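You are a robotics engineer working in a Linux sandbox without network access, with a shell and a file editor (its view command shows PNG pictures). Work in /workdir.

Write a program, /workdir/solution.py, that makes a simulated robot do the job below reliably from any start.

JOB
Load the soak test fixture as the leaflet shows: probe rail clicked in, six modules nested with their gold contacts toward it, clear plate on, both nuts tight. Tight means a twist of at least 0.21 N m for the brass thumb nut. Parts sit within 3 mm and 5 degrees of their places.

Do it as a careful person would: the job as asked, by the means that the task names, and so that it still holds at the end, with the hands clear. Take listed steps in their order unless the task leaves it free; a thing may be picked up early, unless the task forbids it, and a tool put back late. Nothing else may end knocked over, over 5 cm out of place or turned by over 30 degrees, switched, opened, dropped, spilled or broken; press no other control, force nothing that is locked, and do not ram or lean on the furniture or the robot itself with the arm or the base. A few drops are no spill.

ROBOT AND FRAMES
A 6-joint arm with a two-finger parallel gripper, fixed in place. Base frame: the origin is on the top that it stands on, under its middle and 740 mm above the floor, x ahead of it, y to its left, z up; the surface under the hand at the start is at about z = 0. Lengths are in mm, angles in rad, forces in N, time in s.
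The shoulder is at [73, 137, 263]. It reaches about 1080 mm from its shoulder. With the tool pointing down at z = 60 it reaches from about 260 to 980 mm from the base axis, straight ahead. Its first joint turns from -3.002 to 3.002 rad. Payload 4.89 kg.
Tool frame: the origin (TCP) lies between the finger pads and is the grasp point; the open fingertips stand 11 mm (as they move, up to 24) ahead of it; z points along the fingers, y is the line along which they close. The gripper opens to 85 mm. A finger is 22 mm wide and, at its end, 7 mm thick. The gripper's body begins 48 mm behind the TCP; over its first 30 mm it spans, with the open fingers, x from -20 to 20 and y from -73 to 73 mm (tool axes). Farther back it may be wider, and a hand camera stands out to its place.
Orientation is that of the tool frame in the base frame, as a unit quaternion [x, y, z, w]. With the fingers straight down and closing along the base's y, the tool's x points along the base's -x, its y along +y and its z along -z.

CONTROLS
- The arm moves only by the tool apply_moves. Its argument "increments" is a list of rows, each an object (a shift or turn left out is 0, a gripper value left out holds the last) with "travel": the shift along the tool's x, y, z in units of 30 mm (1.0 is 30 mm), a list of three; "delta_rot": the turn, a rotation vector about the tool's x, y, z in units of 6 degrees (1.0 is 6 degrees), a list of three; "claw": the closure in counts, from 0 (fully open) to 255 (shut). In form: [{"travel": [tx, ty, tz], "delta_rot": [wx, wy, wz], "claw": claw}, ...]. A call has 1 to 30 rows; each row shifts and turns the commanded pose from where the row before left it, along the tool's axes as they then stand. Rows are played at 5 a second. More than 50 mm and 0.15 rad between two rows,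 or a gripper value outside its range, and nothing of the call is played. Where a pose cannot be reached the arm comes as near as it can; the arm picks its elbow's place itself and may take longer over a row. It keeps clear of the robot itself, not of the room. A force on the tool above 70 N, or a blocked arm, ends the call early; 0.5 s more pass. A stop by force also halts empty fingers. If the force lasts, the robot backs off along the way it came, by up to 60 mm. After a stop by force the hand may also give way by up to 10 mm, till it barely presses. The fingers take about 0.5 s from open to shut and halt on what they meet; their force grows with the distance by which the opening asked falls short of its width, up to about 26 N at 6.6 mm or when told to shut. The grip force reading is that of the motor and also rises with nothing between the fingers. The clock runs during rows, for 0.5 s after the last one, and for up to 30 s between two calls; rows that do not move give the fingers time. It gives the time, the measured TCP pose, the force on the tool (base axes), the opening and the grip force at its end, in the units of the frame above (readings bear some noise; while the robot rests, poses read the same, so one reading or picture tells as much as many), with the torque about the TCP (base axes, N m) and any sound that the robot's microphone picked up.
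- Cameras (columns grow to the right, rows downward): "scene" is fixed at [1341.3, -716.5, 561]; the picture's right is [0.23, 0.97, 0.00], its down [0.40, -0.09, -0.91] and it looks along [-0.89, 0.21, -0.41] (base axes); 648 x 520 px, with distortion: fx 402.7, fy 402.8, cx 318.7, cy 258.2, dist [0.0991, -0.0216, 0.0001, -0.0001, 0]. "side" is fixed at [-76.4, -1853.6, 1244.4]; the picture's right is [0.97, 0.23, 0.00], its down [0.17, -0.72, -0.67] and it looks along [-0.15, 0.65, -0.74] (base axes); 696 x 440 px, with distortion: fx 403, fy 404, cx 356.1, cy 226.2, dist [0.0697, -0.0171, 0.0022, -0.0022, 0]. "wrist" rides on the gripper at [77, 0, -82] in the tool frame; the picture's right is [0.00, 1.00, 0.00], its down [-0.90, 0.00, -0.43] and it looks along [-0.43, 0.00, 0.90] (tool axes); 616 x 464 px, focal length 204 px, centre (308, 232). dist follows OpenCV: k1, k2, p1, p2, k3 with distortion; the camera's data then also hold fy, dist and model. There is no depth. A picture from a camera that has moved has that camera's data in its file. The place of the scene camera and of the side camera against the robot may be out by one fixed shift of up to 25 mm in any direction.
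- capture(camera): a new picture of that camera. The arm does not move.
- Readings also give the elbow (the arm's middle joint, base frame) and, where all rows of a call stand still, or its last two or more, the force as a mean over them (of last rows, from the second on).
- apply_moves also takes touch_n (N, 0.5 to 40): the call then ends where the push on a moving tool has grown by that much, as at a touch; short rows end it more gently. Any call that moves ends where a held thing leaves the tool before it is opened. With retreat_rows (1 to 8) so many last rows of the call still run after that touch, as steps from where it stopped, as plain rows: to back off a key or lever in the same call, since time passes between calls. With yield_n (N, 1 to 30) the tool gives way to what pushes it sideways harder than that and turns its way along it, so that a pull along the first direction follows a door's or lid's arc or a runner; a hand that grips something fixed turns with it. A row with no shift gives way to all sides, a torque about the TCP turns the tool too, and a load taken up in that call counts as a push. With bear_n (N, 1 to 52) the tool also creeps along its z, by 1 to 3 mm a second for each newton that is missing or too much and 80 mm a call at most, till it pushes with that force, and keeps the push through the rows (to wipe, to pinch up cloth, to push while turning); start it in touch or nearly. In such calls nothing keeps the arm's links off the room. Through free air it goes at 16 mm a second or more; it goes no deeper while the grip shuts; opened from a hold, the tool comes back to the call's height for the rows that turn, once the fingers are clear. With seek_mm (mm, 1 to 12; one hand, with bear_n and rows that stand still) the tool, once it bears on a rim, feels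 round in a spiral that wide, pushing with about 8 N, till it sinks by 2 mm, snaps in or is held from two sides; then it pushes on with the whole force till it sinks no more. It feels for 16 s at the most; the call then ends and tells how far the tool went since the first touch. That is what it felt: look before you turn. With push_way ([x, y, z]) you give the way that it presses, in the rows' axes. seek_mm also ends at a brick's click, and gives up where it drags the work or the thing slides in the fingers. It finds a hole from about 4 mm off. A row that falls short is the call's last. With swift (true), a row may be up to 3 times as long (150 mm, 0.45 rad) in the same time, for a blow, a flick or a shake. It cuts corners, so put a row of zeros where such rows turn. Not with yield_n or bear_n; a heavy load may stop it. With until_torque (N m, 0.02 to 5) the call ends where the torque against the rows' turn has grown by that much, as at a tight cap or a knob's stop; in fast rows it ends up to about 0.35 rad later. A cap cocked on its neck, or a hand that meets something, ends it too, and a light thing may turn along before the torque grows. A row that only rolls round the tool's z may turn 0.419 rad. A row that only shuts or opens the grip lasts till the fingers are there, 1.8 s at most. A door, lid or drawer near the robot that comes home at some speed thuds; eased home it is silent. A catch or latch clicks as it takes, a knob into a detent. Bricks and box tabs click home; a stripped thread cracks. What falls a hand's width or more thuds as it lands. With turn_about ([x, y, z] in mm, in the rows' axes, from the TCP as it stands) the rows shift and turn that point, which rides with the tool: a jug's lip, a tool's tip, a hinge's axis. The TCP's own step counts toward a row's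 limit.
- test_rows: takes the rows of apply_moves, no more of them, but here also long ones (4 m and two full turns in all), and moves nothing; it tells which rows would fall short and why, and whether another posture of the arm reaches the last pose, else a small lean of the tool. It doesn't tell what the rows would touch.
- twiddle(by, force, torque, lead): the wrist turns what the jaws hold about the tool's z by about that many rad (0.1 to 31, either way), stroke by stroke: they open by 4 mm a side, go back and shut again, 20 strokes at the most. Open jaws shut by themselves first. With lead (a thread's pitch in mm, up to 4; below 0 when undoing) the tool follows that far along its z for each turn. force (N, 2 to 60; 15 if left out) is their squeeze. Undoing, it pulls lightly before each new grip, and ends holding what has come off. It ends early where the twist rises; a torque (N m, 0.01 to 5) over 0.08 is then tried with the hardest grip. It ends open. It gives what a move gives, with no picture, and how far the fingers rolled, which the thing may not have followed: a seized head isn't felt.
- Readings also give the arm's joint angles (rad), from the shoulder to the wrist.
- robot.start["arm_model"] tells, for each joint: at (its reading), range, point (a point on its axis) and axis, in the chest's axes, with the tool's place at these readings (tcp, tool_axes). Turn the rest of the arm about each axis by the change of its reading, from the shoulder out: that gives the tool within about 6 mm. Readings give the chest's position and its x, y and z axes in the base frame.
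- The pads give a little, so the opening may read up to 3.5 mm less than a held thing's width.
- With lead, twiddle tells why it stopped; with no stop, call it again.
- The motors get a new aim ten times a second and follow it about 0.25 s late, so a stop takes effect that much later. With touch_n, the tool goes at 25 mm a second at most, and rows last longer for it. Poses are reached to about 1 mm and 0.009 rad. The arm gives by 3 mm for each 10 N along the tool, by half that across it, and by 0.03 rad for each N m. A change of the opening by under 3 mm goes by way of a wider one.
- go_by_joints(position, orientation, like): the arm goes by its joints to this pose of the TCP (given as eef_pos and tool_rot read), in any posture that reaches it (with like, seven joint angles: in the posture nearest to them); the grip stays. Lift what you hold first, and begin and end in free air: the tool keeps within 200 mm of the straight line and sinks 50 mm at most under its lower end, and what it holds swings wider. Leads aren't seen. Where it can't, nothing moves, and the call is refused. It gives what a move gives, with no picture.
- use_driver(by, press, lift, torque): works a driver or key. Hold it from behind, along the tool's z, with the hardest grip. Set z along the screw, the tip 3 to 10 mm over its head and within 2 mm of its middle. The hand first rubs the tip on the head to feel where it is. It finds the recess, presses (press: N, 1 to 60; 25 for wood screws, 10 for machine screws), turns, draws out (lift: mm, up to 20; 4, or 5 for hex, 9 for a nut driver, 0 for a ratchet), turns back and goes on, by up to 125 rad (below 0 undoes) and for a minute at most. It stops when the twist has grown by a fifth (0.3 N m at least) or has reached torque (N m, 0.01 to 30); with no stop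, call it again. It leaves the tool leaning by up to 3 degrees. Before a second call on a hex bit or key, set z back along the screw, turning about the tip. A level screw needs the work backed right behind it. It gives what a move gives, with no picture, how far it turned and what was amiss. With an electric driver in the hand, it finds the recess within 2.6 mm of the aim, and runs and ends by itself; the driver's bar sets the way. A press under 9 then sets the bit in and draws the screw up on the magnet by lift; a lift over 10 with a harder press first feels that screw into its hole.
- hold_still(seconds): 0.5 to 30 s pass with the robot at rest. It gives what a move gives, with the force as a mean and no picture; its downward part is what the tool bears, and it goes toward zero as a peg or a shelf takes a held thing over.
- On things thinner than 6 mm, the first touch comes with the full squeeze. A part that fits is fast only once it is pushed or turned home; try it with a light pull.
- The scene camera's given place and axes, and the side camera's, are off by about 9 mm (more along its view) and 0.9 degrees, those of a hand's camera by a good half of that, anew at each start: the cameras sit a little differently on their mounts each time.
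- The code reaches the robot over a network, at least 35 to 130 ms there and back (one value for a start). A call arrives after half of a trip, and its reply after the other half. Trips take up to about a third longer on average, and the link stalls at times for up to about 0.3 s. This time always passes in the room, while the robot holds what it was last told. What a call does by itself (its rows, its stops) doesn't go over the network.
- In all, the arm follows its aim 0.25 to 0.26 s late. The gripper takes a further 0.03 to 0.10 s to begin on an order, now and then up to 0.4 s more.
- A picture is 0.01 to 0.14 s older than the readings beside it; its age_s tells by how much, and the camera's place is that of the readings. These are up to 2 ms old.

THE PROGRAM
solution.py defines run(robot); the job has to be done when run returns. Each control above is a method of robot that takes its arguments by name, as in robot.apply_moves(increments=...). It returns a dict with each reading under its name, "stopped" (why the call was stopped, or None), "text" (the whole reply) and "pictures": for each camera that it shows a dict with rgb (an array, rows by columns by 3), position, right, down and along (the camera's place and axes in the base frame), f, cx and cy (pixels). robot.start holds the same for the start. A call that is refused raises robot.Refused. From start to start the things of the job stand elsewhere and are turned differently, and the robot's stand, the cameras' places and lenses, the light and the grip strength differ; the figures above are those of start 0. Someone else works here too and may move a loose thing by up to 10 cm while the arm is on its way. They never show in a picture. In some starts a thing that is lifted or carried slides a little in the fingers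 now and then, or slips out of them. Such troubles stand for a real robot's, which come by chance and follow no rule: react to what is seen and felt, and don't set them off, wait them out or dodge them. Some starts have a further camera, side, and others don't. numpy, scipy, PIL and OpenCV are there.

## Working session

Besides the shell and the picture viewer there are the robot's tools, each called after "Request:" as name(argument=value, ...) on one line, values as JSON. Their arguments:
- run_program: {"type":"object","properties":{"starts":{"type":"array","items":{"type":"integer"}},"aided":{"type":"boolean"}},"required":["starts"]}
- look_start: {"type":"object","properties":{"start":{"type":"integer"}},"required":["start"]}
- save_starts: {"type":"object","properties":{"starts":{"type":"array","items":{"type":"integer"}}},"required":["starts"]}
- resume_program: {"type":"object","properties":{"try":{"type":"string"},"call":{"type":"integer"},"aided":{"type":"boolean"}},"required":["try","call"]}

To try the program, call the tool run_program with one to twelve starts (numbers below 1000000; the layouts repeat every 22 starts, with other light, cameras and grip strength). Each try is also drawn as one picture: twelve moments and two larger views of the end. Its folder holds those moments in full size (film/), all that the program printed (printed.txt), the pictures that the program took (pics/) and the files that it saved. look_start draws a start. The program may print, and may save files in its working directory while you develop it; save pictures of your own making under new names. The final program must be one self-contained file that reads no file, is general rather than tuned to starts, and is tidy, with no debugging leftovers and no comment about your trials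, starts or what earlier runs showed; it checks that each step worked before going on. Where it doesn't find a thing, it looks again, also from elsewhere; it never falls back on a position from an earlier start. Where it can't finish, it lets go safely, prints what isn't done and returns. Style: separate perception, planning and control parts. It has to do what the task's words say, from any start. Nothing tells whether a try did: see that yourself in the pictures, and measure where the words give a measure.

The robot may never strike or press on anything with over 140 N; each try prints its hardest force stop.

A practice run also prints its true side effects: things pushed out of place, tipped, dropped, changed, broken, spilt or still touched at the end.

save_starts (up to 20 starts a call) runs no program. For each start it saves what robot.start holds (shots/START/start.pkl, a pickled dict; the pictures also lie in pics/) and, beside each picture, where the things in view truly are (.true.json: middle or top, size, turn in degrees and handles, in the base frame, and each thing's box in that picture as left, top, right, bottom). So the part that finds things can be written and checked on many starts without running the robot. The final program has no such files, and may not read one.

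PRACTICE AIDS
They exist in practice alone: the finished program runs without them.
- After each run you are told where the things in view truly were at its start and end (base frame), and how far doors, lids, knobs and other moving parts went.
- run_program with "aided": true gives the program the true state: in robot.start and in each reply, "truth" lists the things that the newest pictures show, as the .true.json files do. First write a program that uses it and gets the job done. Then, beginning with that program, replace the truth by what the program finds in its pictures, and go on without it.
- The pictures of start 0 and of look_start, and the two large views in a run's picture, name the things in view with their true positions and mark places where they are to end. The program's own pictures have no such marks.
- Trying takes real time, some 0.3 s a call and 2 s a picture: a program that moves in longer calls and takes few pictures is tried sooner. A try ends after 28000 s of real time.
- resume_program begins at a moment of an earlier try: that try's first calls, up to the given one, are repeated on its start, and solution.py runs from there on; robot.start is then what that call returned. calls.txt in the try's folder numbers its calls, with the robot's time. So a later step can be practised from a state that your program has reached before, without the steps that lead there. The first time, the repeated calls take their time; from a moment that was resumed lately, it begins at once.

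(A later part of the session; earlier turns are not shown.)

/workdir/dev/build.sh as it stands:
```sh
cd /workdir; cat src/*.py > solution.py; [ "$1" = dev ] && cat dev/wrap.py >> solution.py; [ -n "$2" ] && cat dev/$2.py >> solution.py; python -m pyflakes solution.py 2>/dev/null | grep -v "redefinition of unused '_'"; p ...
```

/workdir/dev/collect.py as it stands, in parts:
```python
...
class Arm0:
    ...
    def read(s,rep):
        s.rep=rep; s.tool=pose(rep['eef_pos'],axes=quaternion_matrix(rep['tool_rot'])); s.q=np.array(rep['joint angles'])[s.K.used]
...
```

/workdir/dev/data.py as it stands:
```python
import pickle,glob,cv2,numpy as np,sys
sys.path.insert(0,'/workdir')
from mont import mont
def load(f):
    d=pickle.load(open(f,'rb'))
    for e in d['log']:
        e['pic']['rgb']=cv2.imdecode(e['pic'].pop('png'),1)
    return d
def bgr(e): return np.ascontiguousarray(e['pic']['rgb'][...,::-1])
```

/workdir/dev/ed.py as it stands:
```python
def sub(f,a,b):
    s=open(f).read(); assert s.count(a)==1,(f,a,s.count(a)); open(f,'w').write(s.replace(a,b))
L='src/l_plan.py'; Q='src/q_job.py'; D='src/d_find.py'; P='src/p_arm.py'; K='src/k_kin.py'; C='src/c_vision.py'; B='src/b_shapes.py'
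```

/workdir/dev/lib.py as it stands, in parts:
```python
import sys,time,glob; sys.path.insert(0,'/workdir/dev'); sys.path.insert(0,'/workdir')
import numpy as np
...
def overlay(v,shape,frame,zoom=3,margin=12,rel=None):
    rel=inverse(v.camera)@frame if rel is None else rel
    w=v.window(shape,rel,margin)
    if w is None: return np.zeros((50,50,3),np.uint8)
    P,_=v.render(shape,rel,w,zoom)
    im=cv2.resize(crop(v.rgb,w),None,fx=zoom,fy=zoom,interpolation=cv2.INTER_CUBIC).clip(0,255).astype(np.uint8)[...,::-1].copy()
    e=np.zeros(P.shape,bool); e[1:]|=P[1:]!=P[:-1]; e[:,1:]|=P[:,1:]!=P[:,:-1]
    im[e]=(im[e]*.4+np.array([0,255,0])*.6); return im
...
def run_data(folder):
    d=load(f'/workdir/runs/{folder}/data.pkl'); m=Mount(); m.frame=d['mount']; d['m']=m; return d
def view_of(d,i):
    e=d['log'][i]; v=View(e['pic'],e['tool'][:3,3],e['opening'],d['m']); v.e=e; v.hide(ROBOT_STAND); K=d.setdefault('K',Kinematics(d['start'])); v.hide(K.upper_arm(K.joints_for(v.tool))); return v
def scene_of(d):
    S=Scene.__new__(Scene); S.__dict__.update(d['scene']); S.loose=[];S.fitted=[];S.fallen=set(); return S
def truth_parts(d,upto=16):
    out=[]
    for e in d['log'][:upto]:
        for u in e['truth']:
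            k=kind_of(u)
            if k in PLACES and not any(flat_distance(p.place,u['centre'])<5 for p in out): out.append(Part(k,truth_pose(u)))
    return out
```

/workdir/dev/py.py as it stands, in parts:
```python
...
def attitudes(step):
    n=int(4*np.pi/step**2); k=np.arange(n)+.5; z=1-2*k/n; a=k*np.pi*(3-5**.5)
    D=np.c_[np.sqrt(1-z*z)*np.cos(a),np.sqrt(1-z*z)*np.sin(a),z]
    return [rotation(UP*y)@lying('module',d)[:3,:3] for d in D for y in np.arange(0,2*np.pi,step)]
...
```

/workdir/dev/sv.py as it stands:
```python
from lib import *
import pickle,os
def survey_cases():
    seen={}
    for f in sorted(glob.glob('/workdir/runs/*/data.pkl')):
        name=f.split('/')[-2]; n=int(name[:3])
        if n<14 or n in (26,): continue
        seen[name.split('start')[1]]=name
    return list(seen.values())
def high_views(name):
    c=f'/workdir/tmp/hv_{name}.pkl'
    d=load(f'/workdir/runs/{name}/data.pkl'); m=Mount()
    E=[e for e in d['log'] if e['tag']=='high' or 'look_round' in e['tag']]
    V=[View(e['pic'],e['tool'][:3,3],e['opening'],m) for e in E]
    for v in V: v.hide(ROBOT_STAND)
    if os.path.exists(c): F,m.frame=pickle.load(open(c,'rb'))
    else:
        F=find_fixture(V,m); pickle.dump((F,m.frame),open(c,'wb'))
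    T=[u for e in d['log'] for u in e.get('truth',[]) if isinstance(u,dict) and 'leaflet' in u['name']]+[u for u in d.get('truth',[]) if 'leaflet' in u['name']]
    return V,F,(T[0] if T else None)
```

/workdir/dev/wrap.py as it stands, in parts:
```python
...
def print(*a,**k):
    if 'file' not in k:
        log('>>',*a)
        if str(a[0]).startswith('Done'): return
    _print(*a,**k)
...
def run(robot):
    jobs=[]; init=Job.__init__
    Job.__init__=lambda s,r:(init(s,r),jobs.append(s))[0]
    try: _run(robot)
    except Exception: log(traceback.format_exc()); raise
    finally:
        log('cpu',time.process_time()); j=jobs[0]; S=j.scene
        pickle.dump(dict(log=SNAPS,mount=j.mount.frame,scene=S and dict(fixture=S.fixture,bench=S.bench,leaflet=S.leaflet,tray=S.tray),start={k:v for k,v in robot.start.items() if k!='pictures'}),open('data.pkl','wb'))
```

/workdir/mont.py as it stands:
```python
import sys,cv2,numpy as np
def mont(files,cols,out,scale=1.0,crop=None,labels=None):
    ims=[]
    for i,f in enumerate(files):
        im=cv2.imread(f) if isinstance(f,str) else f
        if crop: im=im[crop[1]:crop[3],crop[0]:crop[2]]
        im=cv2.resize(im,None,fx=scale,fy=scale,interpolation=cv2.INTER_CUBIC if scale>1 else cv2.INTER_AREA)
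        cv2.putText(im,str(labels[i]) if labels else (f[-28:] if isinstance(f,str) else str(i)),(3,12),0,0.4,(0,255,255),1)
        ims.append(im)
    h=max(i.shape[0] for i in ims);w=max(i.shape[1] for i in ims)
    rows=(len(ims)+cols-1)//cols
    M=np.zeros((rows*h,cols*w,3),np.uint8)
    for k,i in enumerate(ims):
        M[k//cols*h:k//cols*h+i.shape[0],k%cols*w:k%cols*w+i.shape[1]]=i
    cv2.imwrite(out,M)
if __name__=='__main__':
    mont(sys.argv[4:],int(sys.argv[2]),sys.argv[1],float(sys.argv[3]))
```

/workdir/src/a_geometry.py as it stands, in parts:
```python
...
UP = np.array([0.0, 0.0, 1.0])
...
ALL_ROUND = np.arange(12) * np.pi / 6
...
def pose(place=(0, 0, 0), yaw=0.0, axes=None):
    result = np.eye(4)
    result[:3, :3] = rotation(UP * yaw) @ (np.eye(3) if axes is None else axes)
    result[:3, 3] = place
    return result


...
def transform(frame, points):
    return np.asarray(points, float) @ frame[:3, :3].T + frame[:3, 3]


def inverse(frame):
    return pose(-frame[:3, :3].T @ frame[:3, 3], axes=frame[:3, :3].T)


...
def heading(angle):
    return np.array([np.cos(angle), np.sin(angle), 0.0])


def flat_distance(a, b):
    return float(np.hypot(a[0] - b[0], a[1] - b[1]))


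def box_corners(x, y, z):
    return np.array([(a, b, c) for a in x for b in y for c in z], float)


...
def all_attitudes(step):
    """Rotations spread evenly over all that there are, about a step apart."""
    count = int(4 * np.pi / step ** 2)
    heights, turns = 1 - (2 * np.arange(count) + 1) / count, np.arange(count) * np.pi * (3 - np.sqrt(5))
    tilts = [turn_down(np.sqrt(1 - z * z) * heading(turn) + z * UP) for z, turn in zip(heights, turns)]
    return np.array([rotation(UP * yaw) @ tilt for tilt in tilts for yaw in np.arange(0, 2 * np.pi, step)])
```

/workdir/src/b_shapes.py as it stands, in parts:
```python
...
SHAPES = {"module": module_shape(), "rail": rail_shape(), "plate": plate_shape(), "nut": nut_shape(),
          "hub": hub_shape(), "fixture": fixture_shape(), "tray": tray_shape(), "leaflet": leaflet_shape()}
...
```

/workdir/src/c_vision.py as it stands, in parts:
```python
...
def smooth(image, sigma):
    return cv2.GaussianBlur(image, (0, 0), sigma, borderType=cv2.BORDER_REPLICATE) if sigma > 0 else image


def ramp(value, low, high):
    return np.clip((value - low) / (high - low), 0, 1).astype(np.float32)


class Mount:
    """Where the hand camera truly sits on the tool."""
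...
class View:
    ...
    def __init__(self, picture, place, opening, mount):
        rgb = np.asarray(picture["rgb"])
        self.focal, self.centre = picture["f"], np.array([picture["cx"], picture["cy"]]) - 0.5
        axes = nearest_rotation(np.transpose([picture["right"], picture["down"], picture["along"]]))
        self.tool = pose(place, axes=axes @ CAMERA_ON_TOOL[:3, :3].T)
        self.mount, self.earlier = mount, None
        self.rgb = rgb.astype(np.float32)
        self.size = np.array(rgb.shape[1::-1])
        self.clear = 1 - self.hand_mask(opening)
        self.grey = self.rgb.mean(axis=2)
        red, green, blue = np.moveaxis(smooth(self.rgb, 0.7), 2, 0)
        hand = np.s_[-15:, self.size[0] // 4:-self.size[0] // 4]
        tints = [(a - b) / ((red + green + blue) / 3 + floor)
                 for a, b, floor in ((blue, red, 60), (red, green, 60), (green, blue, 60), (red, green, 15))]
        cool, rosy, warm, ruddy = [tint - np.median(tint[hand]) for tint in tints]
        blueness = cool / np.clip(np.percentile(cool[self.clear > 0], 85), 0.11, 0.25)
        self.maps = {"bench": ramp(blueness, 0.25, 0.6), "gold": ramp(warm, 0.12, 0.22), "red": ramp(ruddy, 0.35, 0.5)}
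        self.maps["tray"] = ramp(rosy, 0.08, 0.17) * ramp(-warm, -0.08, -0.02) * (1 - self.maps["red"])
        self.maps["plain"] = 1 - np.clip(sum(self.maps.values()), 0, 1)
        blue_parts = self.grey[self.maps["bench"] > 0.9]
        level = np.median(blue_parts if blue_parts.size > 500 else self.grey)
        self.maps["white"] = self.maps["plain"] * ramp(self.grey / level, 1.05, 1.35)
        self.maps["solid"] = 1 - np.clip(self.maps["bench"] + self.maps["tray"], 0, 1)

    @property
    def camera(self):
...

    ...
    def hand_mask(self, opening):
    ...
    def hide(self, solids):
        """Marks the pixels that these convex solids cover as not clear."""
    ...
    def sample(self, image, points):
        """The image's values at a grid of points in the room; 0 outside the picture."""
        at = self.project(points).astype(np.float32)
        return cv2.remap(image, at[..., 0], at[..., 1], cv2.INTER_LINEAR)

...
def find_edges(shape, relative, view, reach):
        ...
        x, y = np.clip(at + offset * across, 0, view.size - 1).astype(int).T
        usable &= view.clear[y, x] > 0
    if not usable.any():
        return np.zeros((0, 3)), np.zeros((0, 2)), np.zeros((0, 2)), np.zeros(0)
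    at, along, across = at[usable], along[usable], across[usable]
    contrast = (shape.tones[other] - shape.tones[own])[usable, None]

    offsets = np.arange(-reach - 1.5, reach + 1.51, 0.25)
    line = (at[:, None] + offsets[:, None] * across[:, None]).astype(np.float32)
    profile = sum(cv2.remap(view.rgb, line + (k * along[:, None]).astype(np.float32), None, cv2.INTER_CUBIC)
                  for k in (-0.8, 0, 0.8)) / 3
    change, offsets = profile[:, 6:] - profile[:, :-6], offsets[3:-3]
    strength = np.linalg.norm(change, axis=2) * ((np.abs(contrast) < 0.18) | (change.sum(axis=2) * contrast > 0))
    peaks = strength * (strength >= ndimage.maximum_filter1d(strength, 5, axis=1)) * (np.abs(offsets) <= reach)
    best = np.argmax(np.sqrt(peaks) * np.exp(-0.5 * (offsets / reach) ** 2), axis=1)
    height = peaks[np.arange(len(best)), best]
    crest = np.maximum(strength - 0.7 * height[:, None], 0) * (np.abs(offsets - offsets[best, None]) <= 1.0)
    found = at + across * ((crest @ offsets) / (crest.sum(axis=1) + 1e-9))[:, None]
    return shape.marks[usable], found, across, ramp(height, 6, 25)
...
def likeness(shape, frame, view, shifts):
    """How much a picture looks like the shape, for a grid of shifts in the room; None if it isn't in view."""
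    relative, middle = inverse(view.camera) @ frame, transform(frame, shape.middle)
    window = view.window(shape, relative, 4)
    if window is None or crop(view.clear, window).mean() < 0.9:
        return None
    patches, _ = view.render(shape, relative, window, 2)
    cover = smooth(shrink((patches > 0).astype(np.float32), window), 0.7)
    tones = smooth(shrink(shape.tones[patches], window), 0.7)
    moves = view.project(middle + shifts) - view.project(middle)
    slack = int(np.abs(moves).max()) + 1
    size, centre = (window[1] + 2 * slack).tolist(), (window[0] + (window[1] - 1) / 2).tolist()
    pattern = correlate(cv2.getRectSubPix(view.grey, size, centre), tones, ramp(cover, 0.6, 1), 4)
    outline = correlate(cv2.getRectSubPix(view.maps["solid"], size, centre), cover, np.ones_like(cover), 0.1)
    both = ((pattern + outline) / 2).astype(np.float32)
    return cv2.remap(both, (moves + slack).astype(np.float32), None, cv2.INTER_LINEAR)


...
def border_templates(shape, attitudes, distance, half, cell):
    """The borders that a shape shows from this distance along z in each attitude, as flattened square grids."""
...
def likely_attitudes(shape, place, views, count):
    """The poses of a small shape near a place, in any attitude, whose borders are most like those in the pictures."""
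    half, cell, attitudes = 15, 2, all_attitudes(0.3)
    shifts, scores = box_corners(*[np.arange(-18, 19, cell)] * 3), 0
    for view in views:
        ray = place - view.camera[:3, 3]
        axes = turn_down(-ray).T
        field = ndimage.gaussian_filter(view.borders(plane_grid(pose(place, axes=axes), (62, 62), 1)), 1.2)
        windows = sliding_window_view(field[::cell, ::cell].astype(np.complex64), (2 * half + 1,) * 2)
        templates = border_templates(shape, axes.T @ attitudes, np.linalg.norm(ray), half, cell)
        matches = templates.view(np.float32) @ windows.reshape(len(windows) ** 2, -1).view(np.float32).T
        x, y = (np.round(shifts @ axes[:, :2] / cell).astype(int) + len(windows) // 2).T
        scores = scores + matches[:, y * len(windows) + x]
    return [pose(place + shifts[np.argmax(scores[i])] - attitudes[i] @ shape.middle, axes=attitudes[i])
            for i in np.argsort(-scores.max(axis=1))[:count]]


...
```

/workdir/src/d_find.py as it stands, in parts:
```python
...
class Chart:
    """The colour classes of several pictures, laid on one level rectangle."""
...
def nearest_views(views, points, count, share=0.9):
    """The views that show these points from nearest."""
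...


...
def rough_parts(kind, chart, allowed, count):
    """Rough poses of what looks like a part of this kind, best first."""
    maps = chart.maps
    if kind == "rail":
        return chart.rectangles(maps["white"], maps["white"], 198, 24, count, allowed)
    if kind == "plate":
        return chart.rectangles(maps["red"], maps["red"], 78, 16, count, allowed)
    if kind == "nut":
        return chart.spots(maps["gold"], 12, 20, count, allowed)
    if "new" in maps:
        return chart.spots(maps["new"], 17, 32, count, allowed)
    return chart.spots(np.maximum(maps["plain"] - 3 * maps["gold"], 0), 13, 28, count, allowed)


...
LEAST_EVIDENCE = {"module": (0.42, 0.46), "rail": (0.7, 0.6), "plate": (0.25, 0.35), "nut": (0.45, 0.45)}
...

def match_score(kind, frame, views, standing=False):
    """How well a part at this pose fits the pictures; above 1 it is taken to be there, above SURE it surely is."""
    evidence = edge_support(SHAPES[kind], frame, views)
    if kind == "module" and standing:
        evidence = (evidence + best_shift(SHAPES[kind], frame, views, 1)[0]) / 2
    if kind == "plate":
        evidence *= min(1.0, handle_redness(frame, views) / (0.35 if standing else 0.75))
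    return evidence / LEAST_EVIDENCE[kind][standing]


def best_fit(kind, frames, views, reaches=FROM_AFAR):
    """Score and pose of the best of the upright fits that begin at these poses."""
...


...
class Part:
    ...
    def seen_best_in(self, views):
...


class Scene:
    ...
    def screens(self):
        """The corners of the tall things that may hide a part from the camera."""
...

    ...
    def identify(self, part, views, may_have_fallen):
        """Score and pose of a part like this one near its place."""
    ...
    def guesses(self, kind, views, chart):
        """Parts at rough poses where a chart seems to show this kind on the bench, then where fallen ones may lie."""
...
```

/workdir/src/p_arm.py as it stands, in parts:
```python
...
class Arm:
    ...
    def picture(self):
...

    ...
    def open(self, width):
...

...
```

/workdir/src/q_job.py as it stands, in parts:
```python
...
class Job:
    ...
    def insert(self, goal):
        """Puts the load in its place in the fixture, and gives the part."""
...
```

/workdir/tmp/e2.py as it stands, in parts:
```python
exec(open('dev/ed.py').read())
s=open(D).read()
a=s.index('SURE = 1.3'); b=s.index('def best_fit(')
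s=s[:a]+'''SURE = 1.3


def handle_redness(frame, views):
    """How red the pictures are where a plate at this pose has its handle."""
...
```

```bash
cd /workdir && export OMP_NUM_THREADS=1 OPENBLAS_NUM_THREADS=1 && cat > tmp/e1.py <<'E'
exec(open('dev/ed.py').read())
sub(C,'''        rgb = np.asarray(picture["rgb"])
        self.focal''','''        self.focal''')
sub(C,'''        self.rgb = rgb.astype(np.float32)
        self.size = np.array(rgb.shape[1::-1])
        self.clear = 1 - self.hand_mask(opening)
        self.grey = self.rgb.mean(axis=2)
        red, green, blue = np.moveaxis(smooth(self.rgb, 0.7), 2, 0)
''','''        self.rgb = np.asarray(picture["rgb"])
        self.size = np.array(self.rgb.shape[1::-1])
        self.clear = 1 - self.hand_mask(opening)
        self.grey = self.rgb.mean(axis=2, dtype=np.float32)
        self.maps = {name: image.astype(np.float16) for name, image in self.colour_classes().items()}
        self.solid = 1 - ramp(self.maps["bench"] + self.maps["tray"], 0, 1)

    def colour_classes(self):
        """A map from 0 to 1 for each colour that matters. The grey hand in the picture gives the white balance."""
        red, green, blue = np.moveaxis(smooth(np.float32(self.rgb), 0.7), 2, 0)
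''')
sub(C,'''        self.maps = {"bench": ramp(blueness, 0.25, 0.6), "gold": ramp(warm, 0.12, 0.22), "red": ramp(ruddy, 0.35, 0.5)}
        self.maps["tray"] = ramp(rosy, 0.08, 0.17) * ramp(-warm, -0.08, -0.02) * (1 - self.maps["red"])
        self.maps["plain"] = 1 - np.clip(sum(self.maps.values()), 0, 1)
        blue_parts = self.grey[self.maps["bench"] > 0.9]
        level = np.median(blue_parts if blue_parts.size > 500 else self.grey)
        self.maps["white"] = self.maps["plain"] * ramp(self.grey / level, 1.05, 1.35)
        self.maps["solid"] = 1 - np.clip(self.maps["bench"] + self.maps["tray"], 0, 1)
''','''        maps = {"bench": ramp(blueness, 0.25, 0.6), "gold": ramp(warm, 0.12, 0.22), "red": ramp(ruddy, 0.35, 0.5)}
        maps["tray"] = ramp(rosy, 0.08, 0.17) * ramp(-warm, -0.08, -0.02) * (1 - maps["red"])
        maps["plain"] = 1 - np.clip(sum(maps.values()), 0, 1)
        blue_parts = self.grey[maps["bench"] > 0.9]
        level = np.median(blue_parts if blue_parts.size > 500 else self.grey)
        maps["white"] = maps["plain"] * ramp(self.grey / level, 1.05, 1.35)
        return maps
''')
sub(C,'return cv2.remap(image, at[..., 0], at[..., 1], cv2.INTER_LINEAR)','return cv2.remap(np.float32(image), at[..., 0], at[..., 1], cv2.INTER_LINEAR)')
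sub(C,'''    line = (at[:, None] + offsets[:, None] * across[:, None]).astype(np.float32)
    profile = sum(cv2.remap(view.rgb, line + (k * along[:, None]).astype(np.float32), None, cv2.INTER_CUBIC)
''','''    line, rgb = at[:, None] + offsets[:, None] * across[:, None], np.float32(view.rgb)
    profile = sum(cv2.remap(rgb, np.float32(line + k * along[:, None]), None, cv2.INTER_CUBIC)
''')
sub(C,'view.maps["solid"]','view.solid')
sub(C,'''    half, cell, attitudes = 15, 2, all_attitudes(0.3)
    shifts, scores = box_corners(*[np.arange(-18, 19, cell)] * 3), 0
    for view in views:
''','''    def matcher(view):
        """A function that scores attitudes at every shift in this view."""
        def match(attitudes):
            templates = border_templates(shape, axes.T @ attitudes, np.linalg.norm(ray), half, cell)
            return (templates.view(np.float32) @ flat_windows)[:, y * len(windows) + x]

''')
sub(C,'''        templates = border_templates(shape, axes.T @ attitudes, np.linalg.norm(ray), half, cell)
        matches = templates.view(np.float32) @ windows.reshape(len(windows) ** 2, -1).view(np.float32).T
        x, y = (np.round(shifts @ axes[:, :2] / cell).astype(int) + len(windows) // 2).T
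        scores = scores + matches[:, y * len(windows) + x]
    return [pose(place + shifts[np.argmax(scores[i])] - attitudes[i] @ shape.middle, axes=attitudes[i])
            for i in np.argsort(-scores.max(axis=1))[:count]]
''','''        flat_windows = windows.reshape(len(windows) ** 2, -1).view(np.float32).T
        x, y = (np.round(shifts @ axes[:, :2] / cell).astype(int) + len(windows) // 2).T
        return match

    half, cell = 15, 2
    shifts = box_corners(*[np.arange(-18, 19, cell)] * 3)
    matchers, found = [matcher(view) for view in views], []
    for batch in np.array_split(all_attitudes(0.3), 16):
        scores = sum(match(batch) for match in matchers)
        found += zip(scores.max(axis=1), shifts[scores.argmax(axis=1)], batch)
    found.sort(key=lambda entry: entry[0], reverse=True)
    return [pose(place + shift - attitude @ shape.middle, axes=attitude) for _, shift, attitude in found[:count]]
''')
E
python tmp/e1.py; grep -n '"solid"' src/*.py; python tmp/mem.py; awk 'length>120' src/*.py; python - <<'E'
import pickle,glob
f=sorted(glob.glob('/workdir/shots/*/start.pkl'))[0]; d=pickle.load(open(f,'rb')); print(type(d['pictures']['wrist']['rgb']),d['pictures']['wrist']['rgb'].dtype,d['pictures']['wrist']['rgb'].flags['C_CONTIGUOUS'])
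E
```

```text
base (85, 84)
views                now 117 peak 135 rss (251, 251) 0.7s
<class 'numpy.ndarray'> uint8 TrueTraceback (most recent call last):
  File "/workdir/tmp/mem.py", line 16, in <module>
    stage('fixture',lambda:find_fixture(vs[:4],Mount()))
    ~~~~~^^^^^^^^^^^^^^^^^^^^^^^^^^^^^^^^^^^^^^^^^^^^^^^
  File "/workdir/tmp/mem.py", line 14, in stage
    tracemalloc.reset_peak(); t=time.time(); r=f(); a,b=tracemalloc.get_traced_memory(); print(f'{name:20s} now {a>>20} peak {b>>20} rss {rss()} {time.time()-t:.1f}s',flush=True); return r
                                               ~^^
  File "/workdir/tmp/mem.py", line 16, in <lambda>
    stage('fixture',lambda:find_fixture(vs[:4],Mount()))
                           ~~~~~~~~~~~~^^^^^^^^^^^^^^^^
  File "/workdir/src/d_find.py", line 81, in find_fixture
    chart = Chart(views, pose((400, 0, 0)), (800, 800), 6, DECK_Z)
  File "/workdir/src/d_find.py", line 20, in __init__
    self.maps[name] = self.maps[name] + weight * cv2.remap(image, at, None, cv2.INTER_LINEAR)
                                                 ~~~~~~~~~^^^^^^^^^^^^^^^^^^^^^^^^^^^^^^^^^^^
cv2.error: OpenCV(4.12.0) /io/opencv/modules/imgproc/src/imgwarp.cpp:1807: error: (-215:Assertion failed) ifunc != 0 in function 'remap'
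```

```bash
cd /workdir && for s in 174 175 176 177 178 179 180 181 182 183 184; do echo -n "$s: "; grep -a "wring\|Done: thumb" runs/046_start$s/log.txt | awk '{ if ($2=="wring") printf "%s%s ", $3, substr($4,1,1); else printf "| " }'; echo; done; sed -n 18,34p runs/046_start183/log.txt | cut -c1-180; sed -n 122,130p runs/046_start183/log.txt | cut -c1-180
```

```text
174: 0.15F 0.15F 0.15T 0.4F 0.4F 0.4F 0.4T 0.4F 0.4F 0.4F 0.36T 0.33T | 0.15F 0.15F 0.15T 0.4F 0.4F 0.4F 0.4F 0.4F 0.4T 0.4F 0.36T 0.33T | 
175: 0.15F 0.15F 0.15T 0.4T 0.4T 0.4T | 0.15F 0.15F 0.15T 0.4T 0.4T 0.4T | 
176: 0.15F 0.15F 0.15T 0.4T 0.4T 0.4T | 0.15F 0.15F 0.15T 0.4T 0.4T 0.4T | 
177: 0.15F 0.15F 0.15T 0.4T 0.4T 0.4T | 0.15F 0.15F 0.15T 0.4T 0.4T 0.4T | 
178: 0.15F 0.15F 0.15T 0.4T 0.4T 0.4T | 0.15F 0.15F 0.15T 0.4T 0.4T 0.4T | 
179: 0.15F 0.15F 0.15T 0.4T 0.4T 0.4T | 0.15F 0.15F 0.15T 0.4T 0.4T 0.4T | 
180: 0.15F 0.15F 0.15T 0.4F 0.4F 0.4F 0.4F 0.4F 0.4F 0.4F 0.36F 0.33F 0.3F 0.28T 0.26T 0.24T | 0.15F 0.15F 0.15T 0.4F 0.4F 0.4F 0.4F 0.4F 0.4F 0.4F 0.36F 0.33F 0.3F 0.28T 0.26T 0.24T | 
181: 0.15F 0.15F 0.15T 0.4F 0.4F 0.4F 0.4F 0.4F 0.4F 0.4F 0.36F 0.33F 0.3T 0.28T 0.26T | 0.15F 0.15F 0.15T 0.4F 0.4F 0.4F 0.4F 0.4F 0.4F 0.4F 0.36F 0.33F 0.3T 0.28T 0.26T | 
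182: 0.15F 0.15F 0.15T 0.4T 0.4T 0.4T | 0.15F 0.15F 0.15T 0.4T 0.4T 0.4T | 
183: 0.15F 0.15F 0.15T 0.4F 0.4F 0.4F 0.4F 0.4F 0.4F 0.4F 0.36F 0.33T 0.3T 0.28T | 0.15F 0.15F 0.15T 0.4F 0.4F 0.4F 0.4F 0.4F 0.4F 0.4F 0.36F 0.33T 0.3T 0.28T | 
184: 0.15F 0.15F 0.15T 0.4T 0.4T 0.4T | 0.15F 0.15F 0.15F 0.15F 0.15F 0.15T 0.4T 0.4T 0.4T | 
[103|18]    cannot follow to [206.   -2.2  36.7]
[103|18]    cannot follow to [206.   -2.2  36.7]
[103|18] CHOOSE rail [186.1 -99.3   0.   82.7   0. ] RELOCATE [450.5 323.2   0.1 138.5   0. ] lean [-28.5 -41.7] open 50.6 
[167|19]   hover shows 1.00 sup 0.92 [-0.2 -0.5  0.2] 
[176|19]   grip 28.2 26.0 F [-0.6 -0.2  4.3] 
[186|19]    ! the held thing left the tool; the commanded pose   [358.3, 327.9, 117.5] 0.0  
[186|19] >> Trying again: the part slipped out of the fingers.
[272|26]   fallen [-156.8  102.1   14.2   70.8    1.4] missing 0
[322|30] CHOOSE rail [324.1 227.   15.   70.8   0.1] final lean [ 0.1 -0. ] open 44.0 
[335|30]   grip 24.1 25.9 F [0.1 0.  1.2] 
[346|31]   held change [-0.3  0.   0.1] [0.  0.7 0. ] o 24.1 
[360|31]    ! the force on the tool changed by as much as was  snap  [510.0, 125.1, 50.4] 24.1  
[360|31]   push 6 went -16.7 True F [ 2.1  2.3 -4.8]
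[360|31]   seat True [-0.2 -0.1  1.1 -0.   0.6  0. ]
[380|35]   confirm True sup 0.98 [-0.1  0.3  1.1  0.2 -0.1 -0. ] goal 
[380|35] >> Done: probe rail.
[387|37] CHOOSE module [673.3 188.1   0.  -68.3   0. ] final lean [0. 0.] open 44.0 
[1142|100]    ! the torque grew by the amount asked; the command   [364.3, 125.2, 85.2] 27.2  
[1144|100]    wring 0.28 True off [-0.2 -0.  -0.5] roll -0.145
[1163|104]   confirm True sup 0.65 [ 0.1  0.4 -0.1  1.2 -0.7 -2.6] goal 
[1163|104] >> Done: thumb nut 1.
[1170|106] CHOOSE nut [588.5 -24.7   0.    5.8   0. ] RELOCATE [570.3   3.2   0.1   5.8   0. ] lean [-0. 15.] open 48.0 
[1177|107]   hover shows 1.00 sup 0.79 [ 0.1 -0.7  2.7] 
[1184|107]   grip 28.0 25.8 F [-0.1  0.   0.2] 
[1192|108]   held change [-0.7  0.  -0.1] [0.  2.2 0. ] o 28.0 
[1196|108]   push 3 went -8.1 True F [ 0.6  0.3 -0.2]
```

```bash
cd /workdir && export OMP_NUM_THREADS=1 OPENBLAS_NUM_THREADS=1 && python - <<'E'
exec(open('dev/ed.py').read())
sub(D,'weight * cv2.remap(image, at, None','weight * cv2.remap(np.float32(image), at, None')
E
python tmp/mem.py; awk 'length>120' src/*.py; timeout 550 python tmp/sv.py 045
```

```text
base (85, 84)
views                now 117 peak 135 rss (251, 251) 0.7s
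fixture              now 117 peak 157 rss (251, 272) 1.5s
scene                now 117 peak 172 rss (254, 283) 0.9s
tray                 now 117 peak 129 rss (254, 283) 0.3s
search               now 117 peak 152 rss (271, 283) 13.0s
views                now 29 peak 47 rss (270, 283) 0.1s
attitudes            now 29 peak 85 rss (272, 283) 1.0s
[[1064.45 -200.63    9.57  154.7    84.22]
 [1060.31 -203.32   17.22  171.89   90.82]
 [1066.49 -200.68    6.4   -16.23   87.53]
 [1058.89 -203.2     8.97  154.7    73.28]]
grasps               now 35 peak 35 rss (275, 283) 6.1s
045_start173 m1.29 n1.60 p1.94 r1.58 5s
045_start172 m1.41 n1.66 p1.95 r1.59 PHANTOM nut[ -54. -633.    7.] 5s
045_start171 m1.17 n1.58 p1.75 r1.58 MISS module[638.  87.  14.] n3 s1.17 4s
045_start170 m1.46 n1.58 p1.99 r1.59 4s
045_start169 m1.46 n1.53 p1.91 r1.59 5s
045_start168 m1.48 n1.60 p2.27 r1.61 5s
045_start167 m1.44 n1.60 p2.17 r1.55 4s
045_start166 m1.24 n1.58 p1.48 r1.42 5s
045_start165 m1.33 n1.45 p2.06 r1.52 4s
045_start164 m1.40 n1.48 p1.66 r1.52 5s
045_start161 m1.53 n1.65 p2.13 r1.56 4s
045_start153 m1.31 n1.70 p1.74 r1.56 PHANTOM nut[-169. -635.    7.] 4s
```

```bash
cd /workdir && export OMP_NUM_THREADS=1 OPENBLAS_NUM_THREADS=1 && mkdir -p tmp/old && sed 's#/workdir/src/#/workdir/tmp/src_ctx8/#' dev/lib.py > tmp/old/lib.py && sed "s#sys.path.insert(0,'/workdir/dev')#sys.path.insert(0,'/workdir/tmp/old')#" tmp/sv.py > tmp/sv_old.py && timeout 550 python tmp/sv_old.py 045_start17 045_start153
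```

```text
045_start173 m1.28 n1.60 p1.94 r1.58 5s
045_start172 m1.41 n1.66 p1.96 r1.59 PHANTOM nut[ -54. -633.    7.] 4s
045_start171 m1.17 n1.58 p1.75 r1.58 MISS module[638.  87.  14.] n3 s1.17 4s
045_start170 m1.46 n1.58 p1.99 r1.59 4s
045_start153 m1.31 n1.70 p1.74 r1.56 PHANTOM nut[-169. -635.    7.] 4s
```

```bash
cd /workdir && export OMP_NUM_THREADS=1 OPENBLAS_NUM_THREADS=1 && cat > tmp/ph.py <<'E'
import sys; sys.path.insert(0,'/workdir/dev')
from lib import *
ims=[]
for name,place in (('045_start172',(-54,-633,7)),('045_start153',(-169,-635,7))):
    d=run_data(name); S=scene_of(d); V=[view_of(d,i) for i in range(16)]
    for v in V: v.hide(S.screens())
    p=Part('nut',pose((*place[:2],0))); near=p.seen_best_in(V); print(name,transform(inverse(S.fixture),place),S.bench,best_fit('nut',[p.frame],near)[0])
    for v in near: ims.append(cv2.resize(overlay(v,SHAPES['nut'],p.frame,4,30),(300,300)))
cv2.imwrite('/workdir/tmp/a.png',np.hstack(ims))
E
python tmp/ph.py
```

```text
045_start172 [-534.33 -357.66    7.  ] [[-600. -406.]
 [ 600.  394.]] 1.0694761
045_start153 [-549.26 -359.81    7.  ] [[-600. -406.]
 [ 600.  394.]] 1.0091203
```

View /workdir/tmp/a.png

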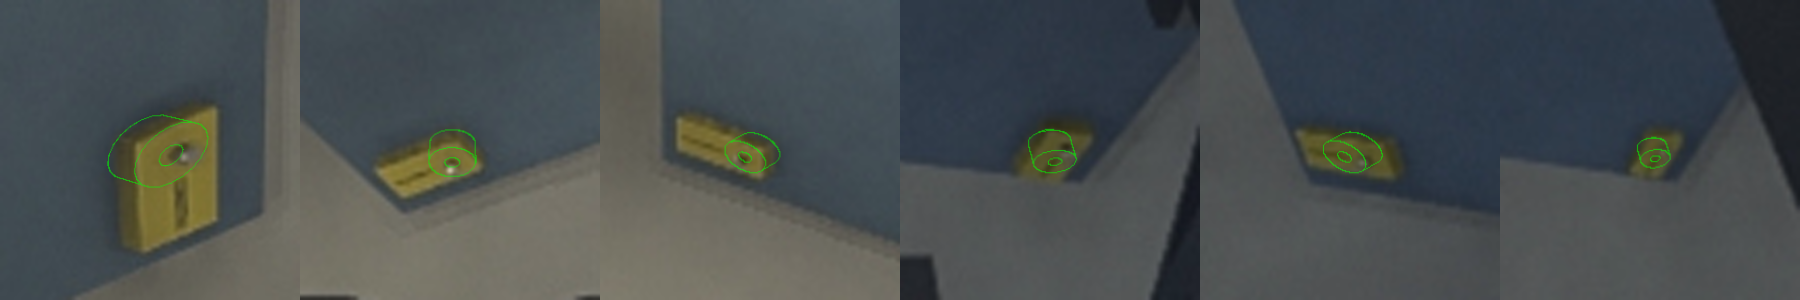

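```bash
cd /workdir && export OMP_NUM_THREADS=1 OPENBLAS_NUM_THREADS=1 && cat > tmp/ph2.py <<'E'
import sys; sys.path.insert(0,'/workdir/dev')
from lib import *
import pickle
TR,PH,NE=[],[],[]
for f in sorted(glob.glob('/workdir/runs/0*/data.pkl'),reverse=True)[:95]:
    name=f.split('/')[-2]
    try: d=pickle.load(open(f,'rb'))
    except Exception as e: print(name,e); continue
    if not d.get('scene') or 'mount' not in d or not d['log'][0].get('truth'): continue
    ids=[i for i,e in enumerate(d['log']) if 'survey' in e['tag'] and 'sweep' not in e['tag']]
    if len(ids)<12: continue
    m=Mount(); m.frame=d['mount']; d['m']=m; S=scene_of(d)
    def VV(ids):
        for i in ids:
            if 'rgb' not in d['log'][i]['pic']: d['log'][i]['pic']['rgb']=cv2.imdecode(d['log'][i]['pic'].pop('png'),1)
        V=[view_of(d,i) for i in ids]
        for v in V: v.hide(S.screens())
        return V
    V=VV(ids); T=truth_parts(d,len(ids))
    def ringgold(fr,near):
        pts=transform(fr,[22*heading(a)+UP*12 for a in np.arange(24)*np.pi/12])[None]
        return np.mean(np.min([v.sample(v.maps['gold'],pts) for v in near],axis=0))
    for t in T:
        near=t.seen_best_in(V)
        if t.kind=='nut' and near:
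            s,fr=best_fit('nut',[t.frame],near); TR.append((round(s,2),round(ringgold(fr,near),2),name))
    chart = Chart(V, S.fixture @ pose((*S.bench.mean(0), 0)), np.ptp(S.bench, axis=0) / 2, 4, 20)
    for g in S.guesses('nut',V,chart):
        near=g.seen_best_in(V)
        if near and all(flat_distance(g.place,t.place)>25 for t in T):
            s,fr=S.identify(g,near,False); PH.append((round(s,2),round(ringgold(fr,near),2),len(near),name))
print('true',[(float(a),float(b)) for a,b,_ in sorted(TR)[:25]],len(TR),'max ring',max(t[1] for t in TR))
print('phantom',[(float(a),float(b),c) for a,b,c,_ in sorted(PH)[-25:]],len(PH))
E
timeout 570 python tmp/ph2.py | sed 's/\([0-9]\.[0-9][0-9]\)[0-9]*/\1/g'
```

```text
true [(1.39, 0.0), (1.41, 0.0), (1.45, 0.0), (1.45, 0.0), (1.45, 0.0), (1.48, 0.0), (1.49, 0.0), (1.5, 0.0), (1.5, 0.0), (1.50, 0.0), (1.51, 0.0), (1.51, 0.0), (1.51, 0.0), (1.51, 0.0), (1.52, 0.0), (1.52, 0.0), (1.52, 0.0), (1.52, 0.0), (1.53, 0.0), (1.53, 0.0), (1.53, 0.0), (1.53, 0.0), (1.53, 0.0), (1.53, 0.0), (1.53, 0.0)] 160 max ring 0.0
phantom [(0.91, 0.56, 3), (0.92, 0.36, 2), (0.92, 0.43, 2), (0.93, 0.15, 3), (0.94, 0.31, 3), (0.94, 0.40, 3), (0.97, 0.25, 1), (0.97, 0.46, 2), (0.98, 0.57, 3), (0.99, 0.43, 1), (1.0, 0.21, 1), (1.00, 0.27, 3), (1.02, 0.25, 1), (1.02, 0.58, 3), (1.03, 0.25, 1), (1.03, 0.34, 3), (1.04, 0.37, 2), (1.04, 0.51, 1), (1.05, 0.47, 1), (1.11, 0.40, 2), (1.11, 0.60, 2), (1.12, 0.37, 2), (1.13, 0.40, 2), (1.15, 0.21, 1), (1.19, 0.52, 2)] 148
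```

```bash
cd /workdir && export OMP_NUM_THREADS=1 OPENBLAS_NUM_THREADS=1 && python - <<'E'
exec(open('dev/ed.py').read())
sub(D,'''def match_score(kind''','''def gold_beyond(frame, views):
    """The share of a ring outside a nut at this pose that is golden in every picture, as on a larger yellow thing."""
    ring = transform(frame, SHAPES["nut"].middle) + [[23 * heading(angle) + 4 * UP for angle in ALL_ROUND]]
    return np.min([view.sample(view.maps["gold"], ring) for view in views], axis=0).mean()


def match_score(kind''')
sub(D,'''    return evidence / LEAST_EVIDENCE''','''    if kind == "nut":
        evidence *= 1 - gold_beyond(frame, views)
    return evidence / LEAST_EVIDENCE''')
E
cat > tmp/ph3.py <<'E'
import sys; sys.path.insert(0,'/workdir/dev')
from lib import *
import pickle
for f in sorted(glob.glob('/workdir/runs/0*/data.pkl'),reverse=True):
    name=f.split('/')[-2]
    d=pickle.load(open(f,'rb'))
    if not d.get('scene') or 'mount' not in d or not d['log'][0].get('truth'): continue
    m=Mount(); m.frame=d['mount']; d['m']=m; done=[]
    for tag,grp in itertools.groupby(enumerate(d['log']),key=lambda e:str(e[1]['tag'])):
        grp=list(grp)[:4]
        if not ('inspect' in tag or 'fallen' in tag) or len(grp)<2: continue
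        for t in grp[0][1]['truth']:
            if 'nut' in t['name'] and (t['tilt']>3 or 12<t['centre'][2]<62) and all(any(u['centre']==t['centre'] for u in e['truth']) for _,e in grp) and done.count(t['centre'])<2:
                for i,e in grp:
                    if 'png' in e['pic']: e['pic']['rgb']=cv2.imdecode(e['pic'].pop('png'),1)
                V=[view_of(d,i) for i,_ in grp]; fr=pose(np.array(t['centre'])-UP*7); near=nearest_views(V,Part('nut',fr).hull,4,.99)
                if len(near)>1 and np.linalg.norm(near[0].camera[:3,3]-t['centre'])<300: done.append(t['centre']); print(name,tag[2:8],t['centre'],t['tilt'],len(near),round(float(gold_beyond(fr,near)),2))
E
timeout 200 python tmp/ph3.py | tail -40; sed -i 's/\[:95\]/[:70]/' tmp/ph2.py; timeout 370 python tmp/ph2.py | sed 's/\([0-9]\.[0-9][0-9]\)[0-9]*/\1/g'
```

```text
034_start70 find_f [391.0, -275.0, 21.0] 0 3 0.0
034_start70 find_f [391.0, -276.0, 21.0] 0 3 0.0
034_start70 find_f [391.0, -276.0, 21.0] 0 4 0.0
034_start69 find_f [494.0, -154.0, 7.0] 180 3 0.0
034_start69 inspec [494.0, -154.0, 7.0] 180 4 0.0
034_start69 inspec [449.0, -157.0, 14.0] 90 4 0.0
034_start69 find_f [403.0, -117.0, 7.0] 180 3 0.0
034_start69 inspec [403.0, -117.0, 7.0] 180 4 0.0
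034_start69 inspec [447.0, -152.0, 14.0] 90 4 0.0
034_start69 find_f [357.0, -77.0, 7.0] 180 3 0.0
034_start69 inspec [357.0, -77.0, 7.0] 180 4 0.0
034_start69 inspec [440.0, -152.0, 14.0] 90 4 0.0
034_start69 find_f [310.0, -236.0, 7.0] 180 3 0.0
034_start69 inspec [310.0, -236.0, 7.0] 180 3 0.0
034_start69 inspec [450.0, -148.0, 14.0] 90 4 0.0
034_start68 find_f [375.0, -247.0, 21.0] 0 2 0.0
034_start68 find_f [375.0, -247.0, 21.0] 0 2 0.0
034_start68 find_f [695.0, -229.0, 14.0] 90 3 0.0
034_start68 find_f [695.0, -229.0, 14.0] 90 2 0.0
034_start68 find_f [583.0, -472.0, 10.0] 24 2 0.0
034_start68 find_f [656.0, -236.0, 14.0] 90 3 0.0
034_start68 inspec [656.0, -236.0, 14.0] 90 4 0.0
034_start68 inspec [583.0, -472.0, 10.0] 24 4 0.0
034_start68 inspec [500.0, 17.0, 14.0] 90 4 0.0
034_start68 find_f [621.0, -404.0, 7.0] 180 3 0.0
034_start68 inspec [621.0, -404.0, 7.0] 180 4 0.0
034_start68 find_f [670.0, -34.0, 14.0] 90 3 0.0
034_start68 inspec [670.0, -34.0, 14.0] 90 4 0.0
034_start67 find_f [322.0, -272.0, 14.0] 90 3 0.0
034_start67 inspec [322.0, -272.0, 14.0] 90 3 0.0
034_start67 inspec [450.0, -390.0, 14.0] 90 4 0.0
034_start67 find_f [349.0, -236.0, 21.0] 180 3 0.0
034_start67 inspec [349.0, -236.0, 21.0] 180 2 0.0
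034_start67 inspec [609.0, -432.0, 7.0] 180 4 0.0
034_start67 inspec [610.0, -435.0, 7.0] 180 4 0.0
034_start67 inspec [605.0, -427.0, 14.0] 90 4 0.0
034_start67 find_f [431.0, -423.0, 7.0] 180 3 0.0
034_start67 inspec [431.0, -423.0, 7.0] 180 4 0.0
034_start67 find_f [442.0, -415.0, 7.0] 180 3 0.0
034_start67 inspec [442.0, -415.0, 7.0] 180 4 0.0
true [(1.39, 0.0), (1.45, 0.0), (1.45, 0.0), (1.48, 0.0), (1.50, 0.0), (1.51, 0.0), (1.51, 0.0), (1.52, 0.0), (1.52, 0.0), (1.53, 0.0), (1.53, 0.0), (1.53, 0.0), (1.53, 0.0), (1.53, 0.0), (1.54, 0.0), (1.54, 0.0), (1.54, 0.0), (1.55, 0.0), (1.55, 0.0), (1.55, 0.0), (1.55, 0.0), (1.55, 0.0), (1.55, 0.0), (1.57, 0.0), (1.57, 0.0)] 110 max ring 0.0
phantom [(0.56, 0.37, 2), (0.56, 0.46, 1), (0.56, 0.05, 3), (0.56, 0.37, 3), (0.57, 0.40, 2), (0.58, 0.31, 3), (0.61, 0.17, 1), (0.61, 0.33, 3), (0.62, 0.40, 3), (0.62, 0.27, 3), (0.63, 0.27, 3), (0.63, 0.30, 3), (0.64, 0.43, 1), (0.66, 0.31, 3), (0.67, 0.47, 1), (0.68, 0.40, 2), (0.70, 0.37, 2), (0.73, 0.03, 3), (0.73, 0.25, 1), (0.73, 0.34, 3), (0.75, 0.40, 2), (0.76, 0.37, 2), (0.77, 0.25, 1), (0.81, 0.15, 3), (0.91, 0.21, 1)] 101
```

```bash
cd /workdir && export OMP_NUM_THREADS=1 OPENBLAS_NUM_THREADS=1 && sed -i "s/log('cpu',time.process_time());/log('cpu',time.process_time(),'maxrss',__import__('resource').getrusage(0).ru_maxrss>>10);/" dev/wrap.py && bash dev/build.sh dev && awk 'length>120' src/*.py | wc -l
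```

```text
2222 solution.py
0
```

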